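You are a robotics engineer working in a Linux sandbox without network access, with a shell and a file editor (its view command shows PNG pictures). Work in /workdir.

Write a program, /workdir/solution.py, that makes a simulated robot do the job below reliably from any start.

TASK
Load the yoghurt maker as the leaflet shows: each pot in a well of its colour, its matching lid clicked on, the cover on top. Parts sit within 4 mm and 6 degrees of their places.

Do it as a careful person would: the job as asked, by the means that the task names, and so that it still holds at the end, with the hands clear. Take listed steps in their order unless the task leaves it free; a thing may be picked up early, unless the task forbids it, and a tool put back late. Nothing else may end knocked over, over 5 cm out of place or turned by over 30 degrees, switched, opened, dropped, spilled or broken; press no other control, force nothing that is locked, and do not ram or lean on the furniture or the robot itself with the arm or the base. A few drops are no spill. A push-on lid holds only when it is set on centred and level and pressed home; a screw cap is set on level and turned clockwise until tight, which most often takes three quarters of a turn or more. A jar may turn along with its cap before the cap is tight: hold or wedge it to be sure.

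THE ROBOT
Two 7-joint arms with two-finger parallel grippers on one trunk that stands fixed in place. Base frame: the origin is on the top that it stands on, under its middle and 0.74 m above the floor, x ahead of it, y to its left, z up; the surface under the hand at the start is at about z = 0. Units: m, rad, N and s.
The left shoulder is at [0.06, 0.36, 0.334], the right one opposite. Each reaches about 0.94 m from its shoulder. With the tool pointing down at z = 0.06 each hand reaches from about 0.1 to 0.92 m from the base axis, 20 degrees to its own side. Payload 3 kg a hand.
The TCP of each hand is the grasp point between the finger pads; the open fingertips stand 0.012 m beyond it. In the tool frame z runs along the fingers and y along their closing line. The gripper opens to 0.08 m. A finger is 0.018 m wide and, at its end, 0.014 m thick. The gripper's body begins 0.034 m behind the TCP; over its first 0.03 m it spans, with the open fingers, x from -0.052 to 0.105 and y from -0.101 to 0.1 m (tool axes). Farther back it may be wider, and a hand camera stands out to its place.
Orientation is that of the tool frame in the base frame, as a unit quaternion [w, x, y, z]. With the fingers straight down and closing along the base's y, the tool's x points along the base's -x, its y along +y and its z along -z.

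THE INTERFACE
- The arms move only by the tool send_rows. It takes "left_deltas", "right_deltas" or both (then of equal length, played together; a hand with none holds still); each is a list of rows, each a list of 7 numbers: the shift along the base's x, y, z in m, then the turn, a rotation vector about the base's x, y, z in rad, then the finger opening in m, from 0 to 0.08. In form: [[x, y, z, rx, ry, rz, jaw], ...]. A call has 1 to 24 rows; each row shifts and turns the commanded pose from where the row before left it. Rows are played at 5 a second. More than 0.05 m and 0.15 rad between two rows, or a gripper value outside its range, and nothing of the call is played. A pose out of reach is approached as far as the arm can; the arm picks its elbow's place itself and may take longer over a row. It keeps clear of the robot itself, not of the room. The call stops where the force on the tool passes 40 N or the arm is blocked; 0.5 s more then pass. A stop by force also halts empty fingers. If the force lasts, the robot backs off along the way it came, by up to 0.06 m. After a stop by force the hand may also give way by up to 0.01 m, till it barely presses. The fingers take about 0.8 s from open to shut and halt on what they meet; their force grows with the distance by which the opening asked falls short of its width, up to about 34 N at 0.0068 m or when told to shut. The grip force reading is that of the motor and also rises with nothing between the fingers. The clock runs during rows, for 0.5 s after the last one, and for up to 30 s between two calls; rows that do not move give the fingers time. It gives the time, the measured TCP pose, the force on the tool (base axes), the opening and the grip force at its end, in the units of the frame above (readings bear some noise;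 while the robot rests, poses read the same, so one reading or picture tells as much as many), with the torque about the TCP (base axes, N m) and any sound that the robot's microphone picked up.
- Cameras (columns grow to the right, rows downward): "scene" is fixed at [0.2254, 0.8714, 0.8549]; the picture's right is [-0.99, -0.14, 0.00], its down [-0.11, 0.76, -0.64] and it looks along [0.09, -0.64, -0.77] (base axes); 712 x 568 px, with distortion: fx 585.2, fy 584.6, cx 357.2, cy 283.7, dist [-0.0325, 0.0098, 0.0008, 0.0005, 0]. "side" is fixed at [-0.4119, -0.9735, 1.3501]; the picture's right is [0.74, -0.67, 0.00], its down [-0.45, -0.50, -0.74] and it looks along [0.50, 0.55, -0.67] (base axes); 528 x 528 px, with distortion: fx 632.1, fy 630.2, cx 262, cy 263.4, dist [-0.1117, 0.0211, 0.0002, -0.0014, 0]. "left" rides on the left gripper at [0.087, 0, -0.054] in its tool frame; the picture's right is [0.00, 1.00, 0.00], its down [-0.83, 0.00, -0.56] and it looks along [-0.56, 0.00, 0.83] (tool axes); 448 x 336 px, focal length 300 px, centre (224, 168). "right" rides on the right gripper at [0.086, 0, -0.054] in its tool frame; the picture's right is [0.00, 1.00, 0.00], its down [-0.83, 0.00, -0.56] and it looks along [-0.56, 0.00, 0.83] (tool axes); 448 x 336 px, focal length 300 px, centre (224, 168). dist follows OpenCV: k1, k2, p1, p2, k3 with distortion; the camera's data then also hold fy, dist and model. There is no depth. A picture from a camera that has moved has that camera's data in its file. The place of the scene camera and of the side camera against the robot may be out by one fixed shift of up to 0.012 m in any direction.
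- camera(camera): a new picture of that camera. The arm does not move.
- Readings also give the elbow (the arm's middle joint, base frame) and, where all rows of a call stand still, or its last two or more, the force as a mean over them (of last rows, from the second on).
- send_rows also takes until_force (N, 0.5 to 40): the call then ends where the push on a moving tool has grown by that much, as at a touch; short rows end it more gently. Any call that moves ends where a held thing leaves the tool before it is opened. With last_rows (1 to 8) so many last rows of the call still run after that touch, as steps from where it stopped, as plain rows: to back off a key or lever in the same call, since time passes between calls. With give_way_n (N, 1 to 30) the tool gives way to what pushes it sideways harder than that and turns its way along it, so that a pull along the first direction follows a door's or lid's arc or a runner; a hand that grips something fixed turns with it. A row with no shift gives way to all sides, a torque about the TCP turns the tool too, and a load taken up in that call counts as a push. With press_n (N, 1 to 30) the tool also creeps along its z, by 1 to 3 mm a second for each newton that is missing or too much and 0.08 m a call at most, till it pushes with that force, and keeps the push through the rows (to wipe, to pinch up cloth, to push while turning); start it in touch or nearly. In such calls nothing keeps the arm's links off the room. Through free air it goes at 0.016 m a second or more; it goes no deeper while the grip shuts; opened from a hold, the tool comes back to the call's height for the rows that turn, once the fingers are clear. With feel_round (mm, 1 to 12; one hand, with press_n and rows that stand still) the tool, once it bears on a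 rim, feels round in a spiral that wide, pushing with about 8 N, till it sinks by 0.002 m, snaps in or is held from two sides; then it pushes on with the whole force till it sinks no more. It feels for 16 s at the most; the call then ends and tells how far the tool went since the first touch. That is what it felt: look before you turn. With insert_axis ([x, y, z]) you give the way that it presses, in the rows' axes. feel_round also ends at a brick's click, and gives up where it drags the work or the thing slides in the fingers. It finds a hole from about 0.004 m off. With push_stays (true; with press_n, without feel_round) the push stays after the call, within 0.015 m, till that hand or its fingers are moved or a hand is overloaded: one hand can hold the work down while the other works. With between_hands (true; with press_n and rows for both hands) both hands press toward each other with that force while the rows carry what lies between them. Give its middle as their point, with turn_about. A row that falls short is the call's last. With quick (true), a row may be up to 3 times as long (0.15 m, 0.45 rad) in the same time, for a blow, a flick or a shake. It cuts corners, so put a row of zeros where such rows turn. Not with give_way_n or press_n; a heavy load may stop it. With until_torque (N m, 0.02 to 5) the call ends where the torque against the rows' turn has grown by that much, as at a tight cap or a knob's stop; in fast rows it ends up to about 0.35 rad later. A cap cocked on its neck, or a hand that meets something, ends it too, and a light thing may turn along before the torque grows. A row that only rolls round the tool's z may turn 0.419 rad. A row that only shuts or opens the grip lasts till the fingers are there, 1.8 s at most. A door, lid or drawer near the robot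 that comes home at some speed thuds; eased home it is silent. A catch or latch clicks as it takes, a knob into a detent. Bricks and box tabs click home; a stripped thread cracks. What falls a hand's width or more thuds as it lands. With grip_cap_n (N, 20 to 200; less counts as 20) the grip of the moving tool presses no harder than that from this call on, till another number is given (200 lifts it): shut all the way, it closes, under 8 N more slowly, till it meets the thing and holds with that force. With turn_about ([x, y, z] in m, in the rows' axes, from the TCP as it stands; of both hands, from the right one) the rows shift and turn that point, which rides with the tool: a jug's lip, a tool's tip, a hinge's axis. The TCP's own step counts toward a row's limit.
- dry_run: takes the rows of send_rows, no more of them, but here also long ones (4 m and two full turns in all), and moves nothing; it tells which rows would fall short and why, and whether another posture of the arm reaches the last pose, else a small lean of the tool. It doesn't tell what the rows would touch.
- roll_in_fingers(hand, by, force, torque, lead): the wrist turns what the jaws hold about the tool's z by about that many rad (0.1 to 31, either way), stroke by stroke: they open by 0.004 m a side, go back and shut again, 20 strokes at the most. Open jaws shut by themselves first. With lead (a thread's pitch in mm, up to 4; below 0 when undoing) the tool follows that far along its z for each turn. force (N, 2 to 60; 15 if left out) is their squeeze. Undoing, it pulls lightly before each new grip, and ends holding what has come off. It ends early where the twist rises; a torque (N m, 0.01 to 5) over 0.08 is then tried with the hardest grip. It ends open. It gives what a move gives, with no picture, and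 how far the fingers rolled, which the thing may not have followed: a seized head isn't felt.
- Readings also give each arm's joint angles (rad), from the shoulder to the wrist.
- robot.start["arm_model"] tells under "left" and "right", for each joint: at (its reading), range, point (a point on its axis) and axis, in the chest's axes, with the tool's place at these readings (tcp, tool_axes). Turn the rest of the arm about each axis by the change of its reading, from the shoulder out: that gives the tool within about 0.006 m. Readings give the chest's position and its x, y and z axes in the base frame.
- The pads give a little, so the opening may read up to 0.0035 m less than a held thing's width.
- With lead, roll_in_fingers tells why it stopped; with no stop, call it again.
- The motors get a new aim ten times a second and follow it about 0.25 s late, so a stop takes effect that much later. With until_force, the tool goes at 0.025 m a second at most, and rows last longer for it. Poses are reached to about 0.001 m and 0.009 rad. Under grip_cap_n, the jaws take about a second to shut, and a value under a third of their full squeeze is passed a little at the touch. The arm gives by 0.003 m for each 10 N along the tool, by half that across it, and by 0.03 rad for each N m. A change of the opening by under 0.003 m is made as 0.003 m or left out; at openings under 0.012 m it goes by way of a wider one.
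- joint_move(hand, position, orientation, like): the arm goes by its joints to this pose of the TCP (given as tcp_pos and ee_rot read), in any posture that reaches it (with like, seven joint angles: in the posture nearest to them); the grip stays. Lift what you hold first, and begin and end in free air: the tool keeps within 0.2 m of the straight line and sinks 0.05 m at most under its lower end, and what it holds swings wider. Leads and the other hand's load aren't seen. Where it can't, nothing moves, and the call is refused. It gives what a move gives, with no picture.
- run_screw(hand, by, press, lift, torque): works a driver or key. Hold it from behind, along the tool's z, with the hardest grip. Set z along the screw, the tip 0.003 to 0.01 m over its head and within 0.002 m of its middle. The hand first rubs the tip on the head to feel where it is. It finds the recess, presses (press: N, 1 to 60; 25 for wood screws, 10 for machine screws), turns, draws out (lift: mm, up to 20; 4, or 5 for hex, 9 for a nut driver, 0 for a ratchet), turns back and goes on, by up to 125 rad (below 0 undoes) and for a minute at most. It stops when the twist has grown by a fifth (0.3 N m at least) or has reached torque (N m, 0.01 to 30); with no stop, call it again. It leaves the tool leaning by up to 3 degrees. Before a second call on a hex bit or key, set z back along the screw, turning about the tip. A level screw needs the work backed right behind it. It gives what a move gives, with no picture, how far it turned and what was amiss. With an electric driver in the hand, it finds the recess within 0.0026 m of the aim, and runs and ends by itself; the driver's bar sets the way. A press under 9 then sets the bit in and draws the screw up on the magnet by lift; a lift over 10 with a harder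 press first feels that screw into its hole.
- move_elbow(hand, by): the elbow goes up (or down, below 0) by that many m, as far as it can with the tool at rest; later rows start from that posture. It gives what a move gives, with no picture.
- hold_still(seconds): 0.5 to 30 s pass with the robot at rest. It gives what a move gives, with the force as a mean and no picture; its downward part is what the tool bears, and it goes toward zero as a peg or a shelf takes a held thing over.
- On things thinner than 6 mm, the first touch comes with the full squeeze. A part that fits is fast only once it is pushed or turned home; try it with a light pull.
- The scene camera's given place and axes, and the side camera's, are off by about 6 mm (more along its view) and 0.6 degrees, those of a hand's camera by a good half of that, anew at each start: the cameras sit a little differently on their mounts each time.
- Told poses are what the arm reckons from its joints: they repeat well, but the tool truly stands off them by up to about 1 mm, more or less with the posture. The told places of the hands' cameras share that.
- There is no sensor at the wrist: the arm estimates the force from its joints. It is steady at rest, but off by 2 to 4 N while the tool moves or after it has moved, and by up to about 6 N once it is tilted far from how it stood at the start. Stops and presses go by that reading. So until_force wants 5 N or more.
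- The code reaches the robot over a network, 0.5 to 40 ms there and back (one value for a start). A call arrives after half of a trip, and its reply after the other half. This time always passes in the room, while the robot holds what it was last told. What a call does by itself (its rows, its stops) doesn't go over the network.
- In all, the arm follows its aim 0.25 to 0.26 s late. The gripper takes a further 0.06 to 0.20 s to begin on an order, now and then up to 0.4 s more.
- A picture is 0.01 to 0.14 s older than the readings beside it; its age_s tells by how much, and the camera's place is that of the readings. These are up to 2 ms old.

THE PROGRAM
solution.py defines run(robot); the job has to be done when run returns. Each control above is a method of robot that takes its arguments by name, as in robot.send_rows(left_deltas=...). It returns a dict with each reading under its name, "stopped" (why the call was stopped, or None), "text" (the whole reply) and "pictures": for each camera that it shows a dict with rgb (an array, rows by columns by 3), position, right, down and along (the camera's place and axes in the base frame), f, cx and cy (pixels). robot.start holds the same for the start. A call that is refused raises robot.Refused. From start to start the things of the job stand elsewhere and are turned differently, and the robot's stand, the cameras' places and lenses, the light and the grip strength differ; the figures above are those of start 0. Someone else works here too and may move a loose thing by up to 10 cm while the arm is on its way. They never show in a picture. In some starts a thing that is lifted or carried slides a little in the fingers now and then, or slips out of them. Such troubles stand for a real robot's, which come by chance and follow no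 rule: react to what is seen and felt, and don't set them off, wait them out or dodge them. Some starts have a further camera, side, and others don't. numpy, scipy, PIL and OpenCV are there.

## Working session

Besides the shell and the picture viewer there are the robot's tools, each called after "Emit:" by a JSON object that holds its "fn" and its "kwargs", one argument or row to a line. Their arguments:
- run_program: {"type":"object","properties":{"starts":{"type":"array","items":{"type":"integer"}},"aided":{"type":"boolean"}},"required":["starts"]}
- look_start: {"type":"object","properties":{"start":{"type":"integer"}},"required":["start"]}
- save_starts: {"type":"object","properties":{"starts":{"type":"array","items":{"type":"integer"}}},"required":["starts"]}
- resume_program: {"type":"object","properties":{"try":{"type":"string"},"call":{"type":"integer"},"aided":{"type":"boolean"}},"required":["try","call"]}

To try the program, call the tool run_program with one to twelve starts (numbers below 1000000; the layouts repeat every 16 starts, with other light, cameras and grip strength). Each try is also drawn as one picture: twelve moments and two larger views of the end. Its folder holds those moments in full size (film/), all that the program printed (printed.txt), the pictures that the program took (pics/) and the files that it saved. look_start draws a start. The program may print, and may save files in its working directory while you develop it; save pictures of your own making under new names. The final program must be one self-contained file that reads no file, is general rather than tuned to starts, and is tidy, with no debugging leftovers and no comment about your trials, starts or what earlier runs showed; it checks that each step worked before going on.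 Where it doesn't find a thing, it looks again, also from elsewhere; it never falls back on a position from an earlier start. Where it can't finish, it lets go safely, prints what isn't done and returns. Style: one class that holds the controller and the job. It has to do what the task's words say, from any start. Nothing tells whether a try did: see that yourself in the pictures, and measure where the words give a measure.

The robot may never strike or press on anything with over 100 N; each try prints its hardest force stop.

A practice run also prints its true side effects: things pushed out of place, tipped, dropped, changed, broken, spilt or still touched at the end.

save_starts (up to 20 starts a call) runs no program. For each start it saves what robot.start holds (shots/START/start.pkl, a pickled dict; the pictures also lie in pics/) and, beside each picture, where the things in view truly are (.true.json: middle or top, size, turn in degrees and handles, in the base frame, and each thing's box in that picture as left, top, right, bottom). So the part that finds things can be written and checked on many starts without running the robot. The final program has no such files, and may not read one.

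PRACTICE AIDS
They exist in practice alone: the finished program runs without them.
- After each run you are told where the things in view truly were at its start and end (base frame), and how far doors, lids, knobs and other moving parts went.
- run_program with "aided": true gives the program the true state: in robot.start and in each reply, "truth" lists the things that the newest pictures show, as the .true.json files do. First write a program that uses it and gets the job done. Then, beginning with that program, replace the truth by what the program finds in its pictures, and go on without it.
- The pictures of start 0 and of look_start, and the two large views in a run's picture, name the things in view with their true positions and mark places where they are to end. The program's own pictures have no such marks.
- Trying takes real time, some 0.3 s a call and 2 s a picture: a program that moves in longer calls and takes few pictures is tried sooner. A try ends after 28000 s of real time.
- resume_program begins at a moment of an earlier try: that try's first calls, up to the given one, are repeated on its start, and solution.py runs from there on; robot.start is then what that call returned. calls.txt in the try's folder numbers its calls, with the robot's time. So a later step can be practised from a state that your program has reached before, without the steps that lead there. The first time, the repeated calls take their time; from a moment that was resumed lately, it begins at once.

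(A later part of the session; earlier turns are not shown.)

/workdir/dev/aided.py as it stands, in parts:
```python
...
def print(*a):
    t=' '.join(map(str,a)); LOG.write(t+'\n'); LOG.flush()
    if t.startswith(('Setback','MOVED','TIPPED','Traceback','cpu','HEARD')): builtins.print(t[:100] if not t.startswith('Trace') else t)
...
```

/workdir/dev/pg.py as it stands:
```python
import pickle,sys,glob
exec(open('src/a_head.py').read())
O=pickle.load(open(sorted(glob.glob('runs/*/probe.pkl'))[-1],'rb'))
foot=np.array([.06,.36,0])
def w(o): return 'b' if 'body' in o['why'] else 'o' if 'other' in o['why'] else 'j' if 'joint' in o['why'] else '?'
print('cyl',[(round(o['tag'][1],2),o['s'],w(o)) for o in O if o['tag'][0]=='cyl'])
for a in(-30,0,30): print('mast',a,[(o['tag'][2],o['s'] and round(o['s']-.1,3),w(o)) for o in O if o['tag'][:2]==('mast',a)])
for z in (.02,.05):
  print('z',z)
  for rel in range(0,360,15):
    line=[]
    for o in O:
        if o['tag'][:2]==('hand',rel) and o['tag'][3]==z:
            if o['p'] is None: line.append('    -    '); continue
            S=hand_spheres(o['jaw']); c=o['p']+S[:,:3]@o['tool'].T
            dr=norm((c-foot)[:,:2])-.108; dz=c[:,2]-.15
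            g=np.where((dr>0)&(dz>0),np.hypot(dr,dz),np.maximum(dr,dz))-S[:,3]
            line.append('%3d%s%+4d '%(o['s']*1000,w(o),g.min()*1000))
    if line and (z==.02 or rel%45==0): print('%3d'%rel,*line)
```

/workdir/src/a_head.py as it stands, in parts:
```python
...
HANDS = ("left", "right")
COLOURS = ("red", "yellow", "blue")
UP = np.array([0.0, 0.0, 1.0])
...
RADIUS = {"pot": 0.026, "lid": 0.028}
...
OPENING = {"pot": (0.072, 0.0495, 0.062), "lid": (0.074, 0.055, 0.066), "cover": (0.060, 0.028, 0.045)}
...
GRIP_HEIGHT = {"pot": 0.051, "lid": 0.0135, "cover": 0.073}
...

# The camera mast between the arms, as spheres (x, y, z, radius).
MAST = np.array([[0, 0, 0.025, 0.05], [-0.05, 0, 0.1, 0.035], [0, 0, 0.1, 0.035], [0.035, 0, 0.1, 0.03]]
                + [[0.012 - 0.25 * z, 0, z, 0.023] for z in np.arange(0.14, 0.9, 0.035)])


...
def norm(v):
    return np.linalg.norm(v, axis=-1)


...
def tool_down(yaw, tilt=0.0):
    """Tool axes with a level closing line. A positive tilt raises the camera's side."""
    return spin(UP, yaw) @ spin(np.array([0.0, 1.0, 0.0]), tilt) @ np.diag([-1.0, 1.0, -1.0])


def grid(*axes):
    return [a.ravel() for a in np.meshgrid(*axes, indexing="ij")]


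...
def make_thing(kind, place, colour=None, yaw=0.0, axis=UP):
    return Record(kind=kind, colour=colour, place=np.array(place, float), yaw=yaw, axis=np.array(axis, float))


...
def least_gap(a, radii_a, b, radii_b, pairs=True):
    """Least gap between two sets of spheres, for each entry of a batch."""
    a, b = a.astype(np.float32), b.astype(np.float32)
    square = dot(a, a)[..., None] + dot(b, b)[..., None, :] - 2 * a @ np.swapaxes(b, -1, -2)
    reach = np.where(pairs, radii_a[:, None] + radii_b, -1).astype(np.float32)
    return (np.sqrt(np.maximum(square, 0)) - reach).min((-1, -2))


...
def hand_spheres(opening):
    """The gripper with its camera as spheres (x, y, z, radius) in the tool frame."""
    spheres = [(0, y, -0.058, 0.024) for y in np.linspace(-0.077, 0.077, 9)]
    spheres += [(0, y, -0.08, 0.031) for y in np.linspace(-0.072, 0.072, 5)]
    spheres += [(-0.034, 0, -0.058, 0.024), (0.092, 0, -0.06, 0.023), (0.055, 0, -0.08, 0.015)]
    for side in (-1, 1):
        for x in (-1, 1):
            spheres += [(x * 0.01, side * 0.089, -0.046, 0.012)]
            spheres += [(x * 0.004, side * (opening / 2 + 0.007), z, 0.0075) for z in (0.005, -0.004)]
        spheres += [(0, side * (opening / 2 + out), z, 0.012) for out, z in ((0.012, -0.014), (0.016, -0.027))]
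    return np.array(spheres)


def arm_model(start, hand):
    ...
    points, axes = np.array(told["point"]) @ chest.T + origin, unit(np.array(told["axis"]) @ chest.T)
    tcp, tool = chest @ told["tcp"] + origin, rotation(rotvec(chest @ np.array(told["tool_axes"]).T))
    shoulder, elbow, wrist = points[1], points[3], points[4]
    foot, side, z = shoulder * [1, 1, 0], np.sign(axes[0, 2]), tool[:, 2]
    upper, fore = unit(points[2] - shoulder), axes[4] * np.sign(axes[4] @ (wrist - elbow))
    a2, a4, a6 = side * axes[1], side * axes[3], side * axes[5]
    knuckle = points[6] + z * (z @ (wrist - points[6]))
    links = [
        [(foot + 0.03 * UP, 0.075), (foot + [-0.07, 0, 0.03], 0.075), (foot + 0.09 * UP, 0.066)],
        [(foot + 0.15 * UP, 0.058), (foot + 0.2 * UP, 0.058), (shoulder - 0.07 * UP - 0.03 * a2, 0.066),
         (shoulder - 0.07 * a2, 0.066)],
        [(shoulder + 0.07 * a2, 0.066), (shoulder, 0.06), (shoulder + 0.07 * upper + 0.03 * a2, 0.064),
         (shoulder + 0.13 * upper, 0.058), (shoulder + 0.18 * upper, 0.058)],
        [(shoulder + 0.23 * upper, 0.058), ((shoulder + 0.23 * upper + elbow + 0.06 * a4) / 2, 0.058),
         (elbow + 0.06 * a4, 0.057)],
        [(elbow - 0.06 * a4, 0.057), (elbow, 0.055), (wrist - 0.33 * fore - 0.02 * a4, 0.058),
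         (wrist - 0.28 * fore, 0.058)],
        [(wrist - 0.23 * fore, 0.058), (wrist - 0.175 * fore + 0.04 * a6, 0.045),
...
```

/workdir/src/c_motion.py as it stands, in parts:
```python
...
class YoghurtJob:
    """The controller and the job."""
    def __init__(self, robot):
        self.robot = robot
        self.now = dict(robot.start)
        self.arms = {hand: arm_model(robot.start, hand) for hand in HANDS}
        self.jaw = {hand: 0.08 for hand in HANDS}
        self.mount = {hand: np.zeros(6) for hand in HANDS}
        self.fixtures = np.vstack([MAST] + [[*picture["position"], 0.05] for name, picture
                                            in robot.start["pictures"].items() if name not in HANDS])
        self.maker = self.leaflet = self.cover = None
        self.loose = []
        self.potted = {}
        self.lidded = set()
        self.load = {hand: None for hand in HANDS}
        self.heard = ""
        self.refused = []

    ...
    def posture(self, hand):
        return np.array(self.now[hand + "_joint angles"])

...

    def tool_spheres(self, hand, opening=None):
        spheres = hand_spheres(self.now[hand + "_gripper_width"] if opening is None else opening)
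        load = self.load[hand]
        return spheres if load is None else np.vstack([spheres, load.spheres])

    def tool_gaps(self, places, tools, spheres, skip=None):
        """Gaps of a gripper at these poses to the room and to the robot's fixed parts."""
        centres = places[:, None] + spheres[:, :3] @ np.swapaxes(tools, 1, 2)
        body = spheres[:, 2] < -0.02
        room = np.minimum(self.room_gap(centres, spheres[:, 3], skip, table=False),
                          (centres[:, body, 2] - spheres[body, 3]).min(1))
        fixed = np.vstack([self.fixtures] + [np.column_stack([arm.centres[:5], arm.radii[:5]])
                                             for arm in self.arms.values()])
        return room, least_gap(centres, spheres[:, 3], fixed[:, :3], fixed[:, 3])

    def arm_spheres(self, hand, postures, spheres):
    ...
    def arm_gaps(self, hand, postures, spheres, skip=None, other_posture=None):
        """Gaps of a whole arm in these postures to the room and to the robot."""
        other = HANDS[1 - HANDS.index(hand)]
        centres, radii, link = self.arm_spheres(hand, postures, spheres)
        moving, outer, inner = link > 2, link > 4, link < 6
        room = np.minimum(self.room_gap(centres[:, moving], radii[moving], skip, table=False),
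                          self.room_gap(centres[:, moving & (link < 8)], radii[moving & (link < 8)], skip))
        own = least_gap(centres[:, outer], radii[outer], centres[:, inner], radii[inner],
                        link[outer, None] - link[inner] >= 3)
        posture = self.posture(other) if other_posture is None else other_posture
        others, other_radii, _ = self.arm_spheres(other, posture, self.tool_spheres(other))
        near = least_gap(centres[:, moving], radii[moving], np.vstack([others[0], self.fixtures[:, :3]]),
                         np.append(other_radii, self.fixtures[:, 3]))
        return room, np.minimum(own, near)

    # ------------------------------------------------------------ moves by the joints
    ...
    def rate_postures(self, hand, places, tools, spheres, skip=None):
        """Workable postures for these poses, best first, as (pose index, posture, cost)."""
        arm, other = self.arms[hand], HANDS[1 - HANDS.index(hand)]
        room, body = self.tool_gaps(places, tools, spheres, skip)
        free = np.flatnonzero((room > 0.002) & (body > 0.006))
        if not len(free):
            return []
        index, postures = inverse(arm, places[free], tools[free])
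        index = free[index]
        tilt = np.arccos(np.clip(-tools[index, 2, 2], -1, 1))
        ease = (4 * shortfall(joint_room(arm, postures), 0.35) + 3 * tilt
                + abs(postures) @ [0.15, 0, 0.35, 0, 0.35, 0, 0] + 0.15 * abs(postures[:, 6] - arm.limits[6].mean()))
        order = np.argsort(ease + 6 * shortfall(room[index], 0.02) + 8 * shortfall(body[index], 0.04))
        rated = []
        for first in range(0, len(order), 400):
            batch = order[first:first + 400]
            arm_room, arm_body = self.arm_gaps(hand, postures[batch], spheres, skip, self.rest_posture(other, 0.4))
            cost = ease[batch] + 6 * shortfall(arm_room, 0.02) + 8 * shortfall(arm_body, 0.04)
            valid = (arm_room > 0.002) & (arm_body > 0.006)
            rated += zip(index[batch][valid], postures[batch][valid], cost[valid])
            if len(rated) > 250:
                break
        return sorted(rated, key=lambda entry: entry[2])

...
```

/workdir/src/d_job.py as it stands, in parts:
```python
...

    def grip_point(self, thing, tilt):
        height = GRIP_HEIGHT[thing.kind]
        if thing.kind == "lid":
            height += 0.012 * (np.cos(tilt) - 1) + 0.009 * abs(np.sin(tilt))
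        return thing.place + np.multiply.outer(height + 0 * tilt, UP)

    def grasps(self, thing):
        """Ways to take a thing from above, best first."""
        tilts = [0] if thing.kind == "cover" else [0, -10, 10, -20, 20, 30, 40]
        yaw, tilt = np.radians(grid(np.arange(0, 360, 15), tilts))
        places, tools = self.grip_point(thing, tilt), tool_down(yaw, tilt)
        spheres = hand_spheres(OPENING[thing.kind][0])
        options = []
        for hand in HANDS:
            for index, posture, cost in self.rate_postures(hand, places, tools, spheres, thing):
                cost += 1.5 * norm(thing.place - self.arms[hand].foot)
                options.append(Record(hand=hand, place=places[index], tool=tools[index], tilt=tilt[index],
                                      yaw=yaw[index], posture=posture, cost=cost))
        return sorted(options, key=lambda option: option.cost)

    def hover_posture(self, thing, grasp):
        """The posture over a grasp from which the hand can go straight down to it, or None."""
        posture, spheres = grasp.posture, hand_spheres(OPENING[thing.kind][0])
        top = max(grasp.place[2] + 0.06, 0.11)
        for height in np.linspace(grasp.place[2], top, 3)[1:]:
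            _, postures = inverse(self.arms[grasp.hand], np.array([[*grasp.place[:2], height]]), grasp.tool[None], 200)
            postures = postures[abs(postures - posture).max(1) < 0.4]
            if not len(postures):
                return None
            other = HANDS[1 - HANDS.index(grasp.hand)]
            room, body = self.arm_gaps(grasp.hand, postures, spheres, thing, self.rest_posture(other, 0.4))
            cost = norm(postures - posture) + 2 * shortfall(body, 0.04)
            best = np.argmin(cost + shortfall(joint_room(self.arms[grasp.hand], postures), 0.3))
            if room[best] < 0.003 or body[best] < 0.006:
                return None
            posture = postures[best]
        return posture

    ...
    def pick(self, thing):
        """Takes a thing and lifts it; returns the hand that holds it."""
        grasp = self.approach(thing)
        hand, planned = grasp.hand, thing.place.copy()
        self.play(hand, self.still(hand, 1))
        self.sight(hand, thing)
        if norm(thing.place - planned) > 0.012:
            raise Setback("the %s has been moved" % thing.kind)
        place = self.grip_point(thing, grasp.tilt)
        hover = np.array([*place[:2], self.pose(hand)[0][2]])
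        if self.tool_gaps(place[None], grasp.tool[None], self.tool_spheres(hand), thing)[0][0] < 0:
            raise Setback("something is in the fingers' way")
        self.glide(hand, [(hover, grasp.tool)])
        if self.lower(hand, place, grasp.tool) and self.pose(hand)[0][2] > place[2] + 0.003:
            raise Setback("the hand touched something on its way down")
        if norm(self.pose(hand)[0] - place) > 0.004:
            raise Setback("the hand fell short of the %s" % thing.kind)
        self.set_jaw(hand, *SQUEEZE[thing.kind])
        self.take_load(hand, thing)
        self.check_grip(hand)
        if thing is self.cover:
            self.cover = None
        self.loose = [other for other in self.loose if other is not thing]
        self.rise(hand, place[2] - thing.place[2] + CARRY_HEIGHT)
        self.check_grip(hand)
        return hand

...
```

```bash
cd /workdir && python3 - <<'EOF'
p='src/a_head.py'; s=open(p).read()
s=s.replace('''# The camera mast between the arms, as spheres (x, y, z, radius).
MAST = np.array([[0, 0, 0.025, 0.05], [-0.05, 0, 0.1, 0.035], [0, 0, 0.1, 0.035], [0.035, 0, 0.1, 0.03]]
                + [[0.012 - 0.25 * z, 0, z, 0.023] for z in np.arange(0.14, 0.9, 0.035)])
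''','''# The arms' pedestals, and the mast between them as spheres (x, y, z, radius).
PEDESTAL_RADIUS, PEDESTAL_TOP = 0.100, 0.152
MAST = np.array([[0, 0, 0.02, 0.053], [0, 0, 0.04, 0.053], [-0.05, 0, 0.1, 0.035], [0, 0, 0.09, 0.033]]
                + [[0.016 - 0.24 * z, 0, z, 0.024] for z in np.arange(0.125, 0.9, 0.03)])
''')
s=s.replace("(0.092, 0, -0.06, 0.023), (0.055, 0, -0.08, 0.015)]","(0.055, 0, -0.08, 0.015)]")
s=s.replace('''        spheres += [(0, side * (opening / 2 + out)''','''        spheres += [(0.091, side * 0.005, -0.066, 0.02)]
        spheres += [(0, side * (opening / 2 + out)''')
s=s.replace("[(foot + 0.03 * UP, 0.075), (foot + [-0.07, 0, 0.03], 0.075), (foot + 0.09 * UP, 0.066)],","[(foot + [-0.07, 0, 0.03], 0.075)],")
s=s.replace("[(foot + 0.15 * UP, 0.058), (foot + 0.2 * UP, 0.058),","[(foot + 0.165 * UP, 0.064), (foot + 0.205 * UP, 0.064),")
open(p,'w').write(s)
p='src/c_motion.py'; s=open(p).read()
s=s.replace('''    def tool_spheres(self''','''    def stand_gap(self, centres, radii):
        """Least gap between spheres and the robot's fixed parts, for each entry of a batch."""
        aside = np.minimum(*[norm((centres - arm.foot)[..., :2]) for arm in self.arms.values()]) - PEDESTAL_RADIUS
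        pedestals = np.hypot(np.maximum(aside, 0), np.maximum(centres[..., 2] - PEDESTAL_TOP, 0)) - radii
        return np.minimum(pedestals.min(-1), least_gap(centres, radii, self.fixtures[:, :3], self.fixtures[:, 3]))

    def tool_spheres(self''')
s=s.replace('''        fixed = np.vstack([self.fixtures] + [np.column_stack([arm.centres[:5], arm.radii[:5]])
                                             for arm in self.arms.values()])
        return room, least_gap(centres, spheres[:, 3], fixed[:, :3], fixed[:, 3])
''','''        return room, self.stand_gap(centres, spheres[:, 3])
''')
s=s.replace('''        near = least_gap(centres[:, moving], radii[moving], np.vstack([others[0], self.fixtures[:, :3]]),
                         np.append(other_radii, self.fixtures[:, 3]))
        return room, np.minimum(own, near)
''','''        near = least_gap(centres[:, moving], radii[moving], others[0], other_radii)
        return room, np.min([own, near, self.stand_gap(centres[:, moving], radii[moving])], 0)
''')
s=s.replace('''        self.fixtures = np.vstack([MAST] + [[*picture["position"], 0.05] for name, picture
                                            in robot.start["pictures"].items() if name not in HANDS])
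''','''        cameras = [[*picture["position"], 0.05] for name, picture in robot.start["pictures"].items()
                   if name not in HANDS]
        columns = [np.column_stack([arm.centres[:3], arm.radii[:3]]) for arm in self.arms.values()]
        self.fixtures = np.vstack([MAST, *cameras, *columns])
''')
open(p,'w').write(s)
s=open('dev/pg.py').read()
s=s.replace("-.108; dz=c[:,2]-.15","-.1; dz=c[:,2]-.152").replace("print('cyl'","0 and print('cyl'").replace("for a in(-30,0,30): print","for a in(): print").replace("for z in (.02,.05):","for z in (.02,):").replace("range(0,360,15)","range(0,195,15)")
open('dev/pg.py','w').write(s)
EOF
python3 dev/pg.py; cat dev/k1.py | head -40
```

```text
z 0.02
  0     -     268b +36  229b  +4  216b  +5  194b  +3  166b  +0  139b  +1  112b  +3 
 15     -     227b  +0  226b  +5  213b  +5  193b  +3  166b  +0  140b  +1  114b  -3 
 30     -     211b  +3  204b  +0  195b  +0  181b  +1  162b  +1  140b  +2  115b -13 
 45     -     214b  +5  193b  +1  168b  -3  160b  -3  152b  +0  137b  -2  131b  -8 
 60 233b +11  223b  +9  207b  +4  193b  +4  181b  +2  169b  +2  158b  +2  146b  +0 
 75 216b  +5  216b  +6  213b  +7  206b  +6  200b  +5  193b  +4  184b  +2  176?  +1 
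 90 204b  +5  206b  +5  207b  +5  210b  +6  207b  +5  206b  +5  203b  +4  276? +78 
105 185b  +3  192b  +3  200b  +5  206b  +6  213b  +7  216b  +6  216o  +5      -    
120 159b  +3  171b  +4  182b  +3  194b  +5  207b  +4  223b  +9  233o +11      -    
135 134b  -5  141b  +2  155b  +1  169b  -2  191o  +0  214b  +5  233b +11      -    
150 121b  -7  133b  +4  147b  +7  158b  +5  198o +22  216o +20  257b +44      -    
165 114b  -2  131b  +6  147b  +5  160b  +3  194o +24  226b +46  280b +82      -    
180 109b  +1  128b  +3  144b  +2  158b  +0  187o +15  229b +46      -         -    
import sys; sys.path.insert(0,'/workdir/dev')
from k0 import *
import json,glob
DOWN=np.diag([-1.,1,-1])
def dot(a,b): return (a*b).sum(-1)
def turn(R,v): return np.einsum('...ij,...j->...i',R,v)
def angle_about(a,u,v):
    return np.arctan2(dot(np.cross(u,v),a),dot(u,v)-dot(u,a)*dot(v,a))
def two_turns(a,b,u,v,sign):
    # spin(a,x) spin(b,y) u = v, a perpendicular to b
    al,be=dot(v,a),dot(u,b); g=dot(u,u)-al**2-be**2
    c=al[...,None]*a+be[...,None]*b+(sign*np.sqrt(np.maximum(g,0)))[...,None]*np.cross(a,b)
    return angle_about(a,c,v),angle_about(b,u,c),g>0
def ik(M,p,R,n=48):
    P,A,q0,lim=M['P'],M['A'],M['q0'],M['lim']; S,E,W=P[1],P[3],P[4]
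    i,q7,s1,s2=[g.ravel() for g in np.meshgrid(np.arange(len(p)),np.linspace(lim[6,0]+.1,lim[6,1]-.1,n),[-1,1],[-1,1],indexing='ij')]
    G=R[i]@M['R0'].T; R7=spin(A[6],q0[6]-q7)
    s=turn(R7.transpose(0,2,1),turn(G.transpose(0,2,1),S-p[i])+M['tcp']-P[6])+P[6]-W
    l1,l2=np.linalg.norm(S-E),np.linalg.norm(W-E); co=(l1*l1+l2*l2-dot(s,s))/(2*l1*l2)
    d4=np.arccos(dot(unit(S-E),unit(W-E)))-np.arccos(np.clip(co,-1,1))
    R4=spin(A[3],d4); s4=turn(R4.transpose(0,2,1),S-E)+E-W
    d5,d6,ok=two_turns(A[4],A[5],s,s4,s1)
    H=G@R7@(R4@spin(A[4],d5)@spin(A[5],d6)).transpose(0,2,1)
    d1,d2,ok2=two_turns(A[0],A[1],np.tile(A[2],(len(H),1)),H@A[2],s2)
    d3=angle_about(A[2],A[1],turn((spin(A[0],d1)@spin(A[1],d2)).transpose(0,2,1),H@A[1]))
    q=q0+np.stack([d1,d2,d3,d4,d5,d6,q7-q0[6]],1); mid=lim.mean(1); q=(q-mid+np.pi)%(2*np.pi)+mid-np.pi
    ok&=(abs(co)<1)&(np.minimum(q-lim[:,0],lim[:,1]-q).min(1)>0.03)
    return i[ok],q[ok]
def truth(s):
    T={}
    for f in glob.glob(f'/workdir/shots/{s}/pics/*.true.json'):
        for t in json.load(open(f))['things']: T[(t['name'],tuple(t['centre']))]=t
    return list(T.values())
def ori(yaw,tilt): return spin(UP,yaw)@spin(np.array([0,1.,0]),tilt)@DOWN
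def gap(things,c):
    g=np.full(c.shape[:-1],1.)
    for t in things:
        d=c-np.array([*t['centre'][:2],0]); top=t['foot_top_z'][1]
        if t['name'].endswith(('pot','lid')): a=np.hypot(d[...,0],d[...,1])-t['size'][0]/2
        else:
```

```bash
cd /workdir && python3 - <<'EOF'
p='src/a_head.py'; s=open(p).read()
s=s.replace("(0.055, 0, -0.08, 0.015)]","(0.052, 0, -0.08, 0.015), (0.077, 0, -0.073, 0.014)]")
s=s.replace("spheres += [(0.091, side * 0.005, -0.066, 0.02)]","spheres += [(0.101, side * 0.007, -0.069, 0.01), (0.091, side * 0.007, -0.057, 0.01)]")
open(p,'w').write(s)
p='src/c_motion.py'; s=open(p).read()
s=s.replace("(body > 0.006))","(body > BODY_GAP))").replace("(arm_body > 0.006)","(arm_body > BODY_GAP)")
s=s.replace('''+ abs(postures) @ [0.15, 0, 0.35, 0, 0.35, 0, 0] +''','''+ 2.0 * (abs(postures[:, 4]) > 1.6)
                + abs(postures) @ [0.15, 0, 0.35, 0, 0.35, 0, 0] +''')
open(p,'w').write(s)
p='src/a_head.py'; s=open(p).read()
s=s.replace("PEDESTAL_RADIUS, PEDESTAL_TOP = 0.100, 0.152\n","PEDESTAL_RADIUS, PEDESTAL_TOP, BODY_GAP = 0.100, 0.152, 0.007\n")
open(p,'w').write(s)
p='src/d_job.py'; s=open(p).read()
s=s.replace("[0, -10, 10, -20, 20, 30, 40]","[0, -10, 10, -20, 20, -27, -32, 30, 40, -40, 50]").replace("np.arange(0, 360, 15), tilts","np.arange(0, 360, 10), tilts")
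s=s.replace('''    def grip_point(self, thing, tilt):
        height = GRIP_HEIGHT[thing.kind]
        if thing.kind == "lid":
            height += 0.012 * (np.cos(tilt) - 1) + 0.009 * abs(np.sin(tilt))
        return thing.place + np.multiply.outer(height + 0 * tilt, UP)
''','''    def grip_point(self, thing, tools):
        """Where the TCP goes. On a lid, a leaning finger's lowest corner stays just off the table."""
        lean = -tools[..., 2] * [1, 1, 0]
        if thing.kind == "lid":
            return thing.place + 0.009 * lean + (0.0015 + abs(tools[..., 2, :]) @ [0.009, 0, 0.012])[..., None] * UP
        return thing.place + 0.004 * lean + GRIP_HEIGHT[thing.kind] * UP
''')
s=s.replace('''        places, tools = self.grip_point(thing, tilt), tool_down(yaw, tilt)
''','''        tools = tool_down(yaw, tilt)
        places = self.grip_point(thing, tools)
''').replace("self.grip_point(thing, grasp.tilt)","self.grip_point(thing, grasp.tool)").replace("body[best] < 0.006","body[best] < BODY_GAP")
open(p,'w').write(s)
EOF
python3 dev/pg.py | head -6
cat > dev/off.py <<'EOF'
import pickle,json,glob,sys,time
exec(''.join(open('/workdir/src/'+f).read() for f in sorted(__import__('os').listdir('/workdir/src'))))
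NAMES={'strawberry pot':('pot','red'),'mango pot':('pot','yellow'),'plain pot':('pot','blue'),'red lid':('lid','red'),'yellow lid':('lid','yellow'),'blue lid':('lid','blue'),'clear cover':('cover',None),'yoghurt maker':('maker',None),'leaflet':('leaflet',None)}
def true_things(truth):
    out=[]
    for t in truth or []:
        if t['name'] not in NAMES: continue
        k,c=NAMES[t['name']]; th=make_thing(k,[*t['centre'][:2],t['centre'][2]-t['size'][2]/2],c,np.radians(t['yaw'])); th.tilt=t['tilt']; out.append(th)
    return out
def truth(s):
    T={}
    for f in glob.glob(f'/workdir/shots/{s}/pics/*.true.json'):
        for t in json.load(open(f))['things']: T[(t['name'],tuple(t['centre']))]=t
    return true_things(T.values())
def job(s):
    j=YoghurtJob(Record(start=pickle.load(open(f'/workdir/shots/{s}/start.pkl','rb'))))
    for t in truth(s):
        if t.kind in RADIUS: j.loose.append(t)
        else: setattr(j,t.kind,t)
    return j
EOF
cat > dev/reach.py <<'EOF'
exec(open('/workdir/dev/off.py').read())
for s in range(16):
    j=job(s); line=[]
    for kind in('pot','lid'):
        for well in range(6):
            o=[t for t in j.loose if (t.kind,t.colour)==(kind,COLOURS[well//2])]
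            if not o: continue
            t=max(o,key=lambda t:min(norm(t.place-a.foot) for a in j.arms.values()))
            G=[g for g in j.grasps(t)]; g=next((g for g in G[:60] if j.hover_posture(t,g) is not None),None)
            r=min(norm(t.place-a.foot) for a in j.arms.values())
            if g is None: line.append('\n     NONE %s %s r%.3f n%d'%(kind,t.place[:2],r,len(G)))
            elif g.cost>3: line.append('%s(%.2f,%.2f)r%.3f %s t%d c%.1f%s;'%(kind[0],*t.place[:2],r,g.hand[0],np.degrees(g.tilt).round(),g.cost,'F' if abs(g.posture[4])>1.6 else ''))
            j.loose=[u for u in j.loose if u is not t]
    print(s,*line)
EOF
python3 dev/reach.py
```

```text
z 0.02
  0     -     268b +36  229b  +3  216b  +5  194b  +4  166b  +3  139b  +5  112b  +5 
 15     -     227b  +0  226b  +5  213b  +5  193b  +4  166b  +3  140b  +4  114b  -3 
 30     -     211b  +5  204b  +3  195b  +3  181b  +3  162b  +4  140b  +5  115b -13 
 45     -     214b  +5  193b  +1  168b  -3  160b  +1  152b  +4  137b  -2  131b  -8 
 60 233b +11  223b  +9  207b  +4  193b  +4  181b  +2  169b  +2  158b  +2  146b  +0 
0 p(0.26,0.39)r0.198 r t-20 c3.1; p(0.19,0.38)r0.128 r t-40 c6.6;
1 p(0.19,0.41)r0.141 l t50 c6.2; l(0.20,-0.31)r0.150 l t-32 c3.4;
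2 p(0.13,0.25)r0.131 r t-40 c6.6; p(0.10,0.54)r0.180 l t50 c3.5; l(0.20,-0.30)r0.148 l t-32 c3.6;
3 p(0.18,0.40)r0.130 r t-32 c8.0; l(0.18,-0.28)r0.144 l t-32 c4.0;
4 l(0.06,-0.21)r0.145 r t50 c4.9;
5 p(0.16,0.49)r0.158 l t50 c5.9; p(0.21,0.34)r0.150 r t-40 c3.7;
6 
     NONE lid [ 0.191 -0.64 ] r0.309 n400 
     NONE lid [ 0.1   -0.639] r0.282 n400
7 l(0.09,-0.48)r0.127 r t50 c8.8; l(0.03,-0.20)r0.161 l t-20 c3.5;
8 p(0.24,0.41)r0.187 r t-27 c3.2; l(0.19,-0.28)r0.150 l t-32 c3.4;
9 
     NONE lid [ 0.159 -0.279] r0.128 n0
10 p(0.18,0.31)r0.135 r t-40 c8.1; l(0.19,-0.42)r0.141 r t50 c5.4; 
     NONE lid [ 0.113 -0.177] r0.191 n750
11 p(0.10,0.24)r0.130 r t-40 c5.8;
12 p(0.17,0.46)r0.151 l t50 c6.4; p(0.14,0.25)r0.134 r t-40 c4.8; p(0.10,0.56)r0.201 l t50 c3.3;
13 
     NONE lid [ 0.285 -0.581] r0.316 n400 l(0.22,-0.36)r0.162 l t-27 c3.1; l(0.15,-0.25)r0.145 l t-27 c6.6;
14 p(0.08,0.54)r0.176 l t50 c3.6;
15 
     NONE pot [0.178 0.407] r0.127 n0 l(0.24,-0.42)r0.190 l t-27 c3.2; 
     NONE lid [ 0.347 -0.511] r0.324 n400
```

```bash
cd /workdir && cat > dev/hard.py <<'EOF'
exec(open('/workdir/dev/off.py').read())
def study(s,xy,gone):
    j=job(s); t=min(j.loose,key=lambda t:norm(t.place[:2]-xy))
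    print(s,t.kind,t.colour,t.place,'maker',j.maker.place,round(np.degrees(j.maker.yaw)),[(u.kind[0],u.colour[0],u.place[:2].tolist()) for u in j.loose if u is not t and norm(u.place-t.place)<.2])
    foot=min((a.foot for a in j.arms.values()),key=lambda f:norm(f-t.place)); az=np.degrees(np.arctan2(*(t.place-foot)[1::-1])); print('az',az)
    for alone in (0,1):
        if alone: j.loose=[t]
        elif t.kind=='lid': j.loose=[u for u in j.loose if u.kind=='lid']
        yaw,tilt=np.radians(grid(np.arange(0,360,5),np.arange(-60,66,3))); tools=tool_down(yaw,tilt); P=j.grip_point(t,tools); S=hand_spheres(OPENING[t.kind][0])
        room,body=j.tool_gaps(P,tools,S,t); m=np.minimum(room-.002,body-BODY_GAP)
        for sg in(-1,1):
            k=np.argmax(np.where(tilt*sg>0,m,-1)); print('  alone',alone,'best tool yaw %d tilt %d room %.4f body %.4f'%(np.degrees(yaw[k]),np.degrees(tilt[k]),room[k],body[k]))
        for h in HANDS:
            R=j.rate_postures(h,P,tools,S,t); print('    ',h,len(R),[(round(np.degrees(yaw[i])),round(np.degrees(tilt[i])),round(c,1)) for i,q,c in R[:2]])
study(9,[.159,-.279],0); study(15,[.178,.407],0); study(7,[.09,-.48],0); study(3,[.184,.399],0)
EOF
python3 dev/hard.py
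```

```text
9 lid red [ 0.159 -0.279  0.   ] maker [0.32 0.   0.  ] -90 [('l', 'y', [0.114, -0.108]), ('l', 'y', [0.241, -0.21])]
az 39.28309675464997
  alone 0 best tool yaw 195 tilt -33 room 0.0036 body 0.0081
  alone 0 best tool yaw 14 tilt 51 room 0.0021 body 0.0095
     left 82 [(195, -30, np.float64(10.5)), (195, -30, np.float64(10.5))]
     right 48 [(15, 51, np.float64(13.0)), (15, 51, np.float64(13.0))]
  alone 1 best tool yaw 200 tilt -33 room 0.0047 body 0.0113
  alone 1 best tool yaw 14 tilt 51 room 0.0021 body 0.0095
     left 324 [(225, -33, np.float64(6.2)), (220, -33, np.float64(6.2))]
     right 281 [(40, 51, np.float64(7.9)), (40, 51, np.float64(7.9))]
15 pot blue [0.178 0.407 0.   ] maker [0.35  0.026 0.   ] -86 [('p', 'y', [0.237, 0.348])]
az 21.700964102890513
  alone 0 best tool yaw 185 tilt -33 room 0.0028 body 0.0081
  alone 0 best tool yaw 45 tilt 63 room 0.0009 body 0.0068
     left 0 []
     right 0 []
  alone 1 best tool yaw 200 tilt -45 room 0.0170 body 0.0221
  alone 1 best tool yaw 20 tilt 63 room 0.0230 body 0.0229
     left 392 [(20, 63, np.float64(5.2)), (20, 63, np.float64(5.3))]
     right 0 []
7 lid yellow [ 0.091 -0.483  0.   ] maker [ 0.33  -0.121  0.   ] -89 [('l', 'r', [0.235, -0.406])]
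az -75.84315709772984
  alone 0 best tool yaw 85 tilt -33 room 0.0047 body 0.0103
  alone 0 best tool yaw 260 tilt 51 room 0.0021 body 0.0085
     left 0 []
     right 227 [(285, 51, np.float64(7.9)), (285, 51, np.float64(7.9))]
  alone 1 best tool yaw 85 tilt -33 room 0.0047 body 0.0103
  alone 1 best tool yaw 260 tilt 51 room 0.0021 body 0.0085
     left 0 []
     right 227 [(285, 51, np.float64(7.9)), (285, 51, np.float64(7.9))]
3 pot blue [0.184 0.399 0.   ] maker [0.345 0.019 0.   ] -93 [('p', 'r', [0.283, 0.483]), ('p', 'y', [0.301, 0.344])]
az 17.403959021616583
  alone 0 best tool yaw 190 tilt -42 room 0.0193 body 0.0205
  alone 0 best tool yaw 14 tilt 51 room 0.0056 body 0.0109
     left 351 [(190, -48, np.float64(7.5)), (195, -48, np.float64(7.6))]
     right 12 [(180, -36, np.float64(7.1)), (180, -33, np.float64(7.5))]
  alone 1 best tool yaw 195 tilt -42 room 0.0225 body 0.0223
  alone 1 best tool yaw 14 tilt 63 room 0.0230 body 0.0252
     left 393 [(15, 63, np.float64(4.8)), (20, 63, np.float64(4.8))]
     right 38 [(180, -36, np.float64(6.2)), (180, -33, np.float64(6.6))]
```

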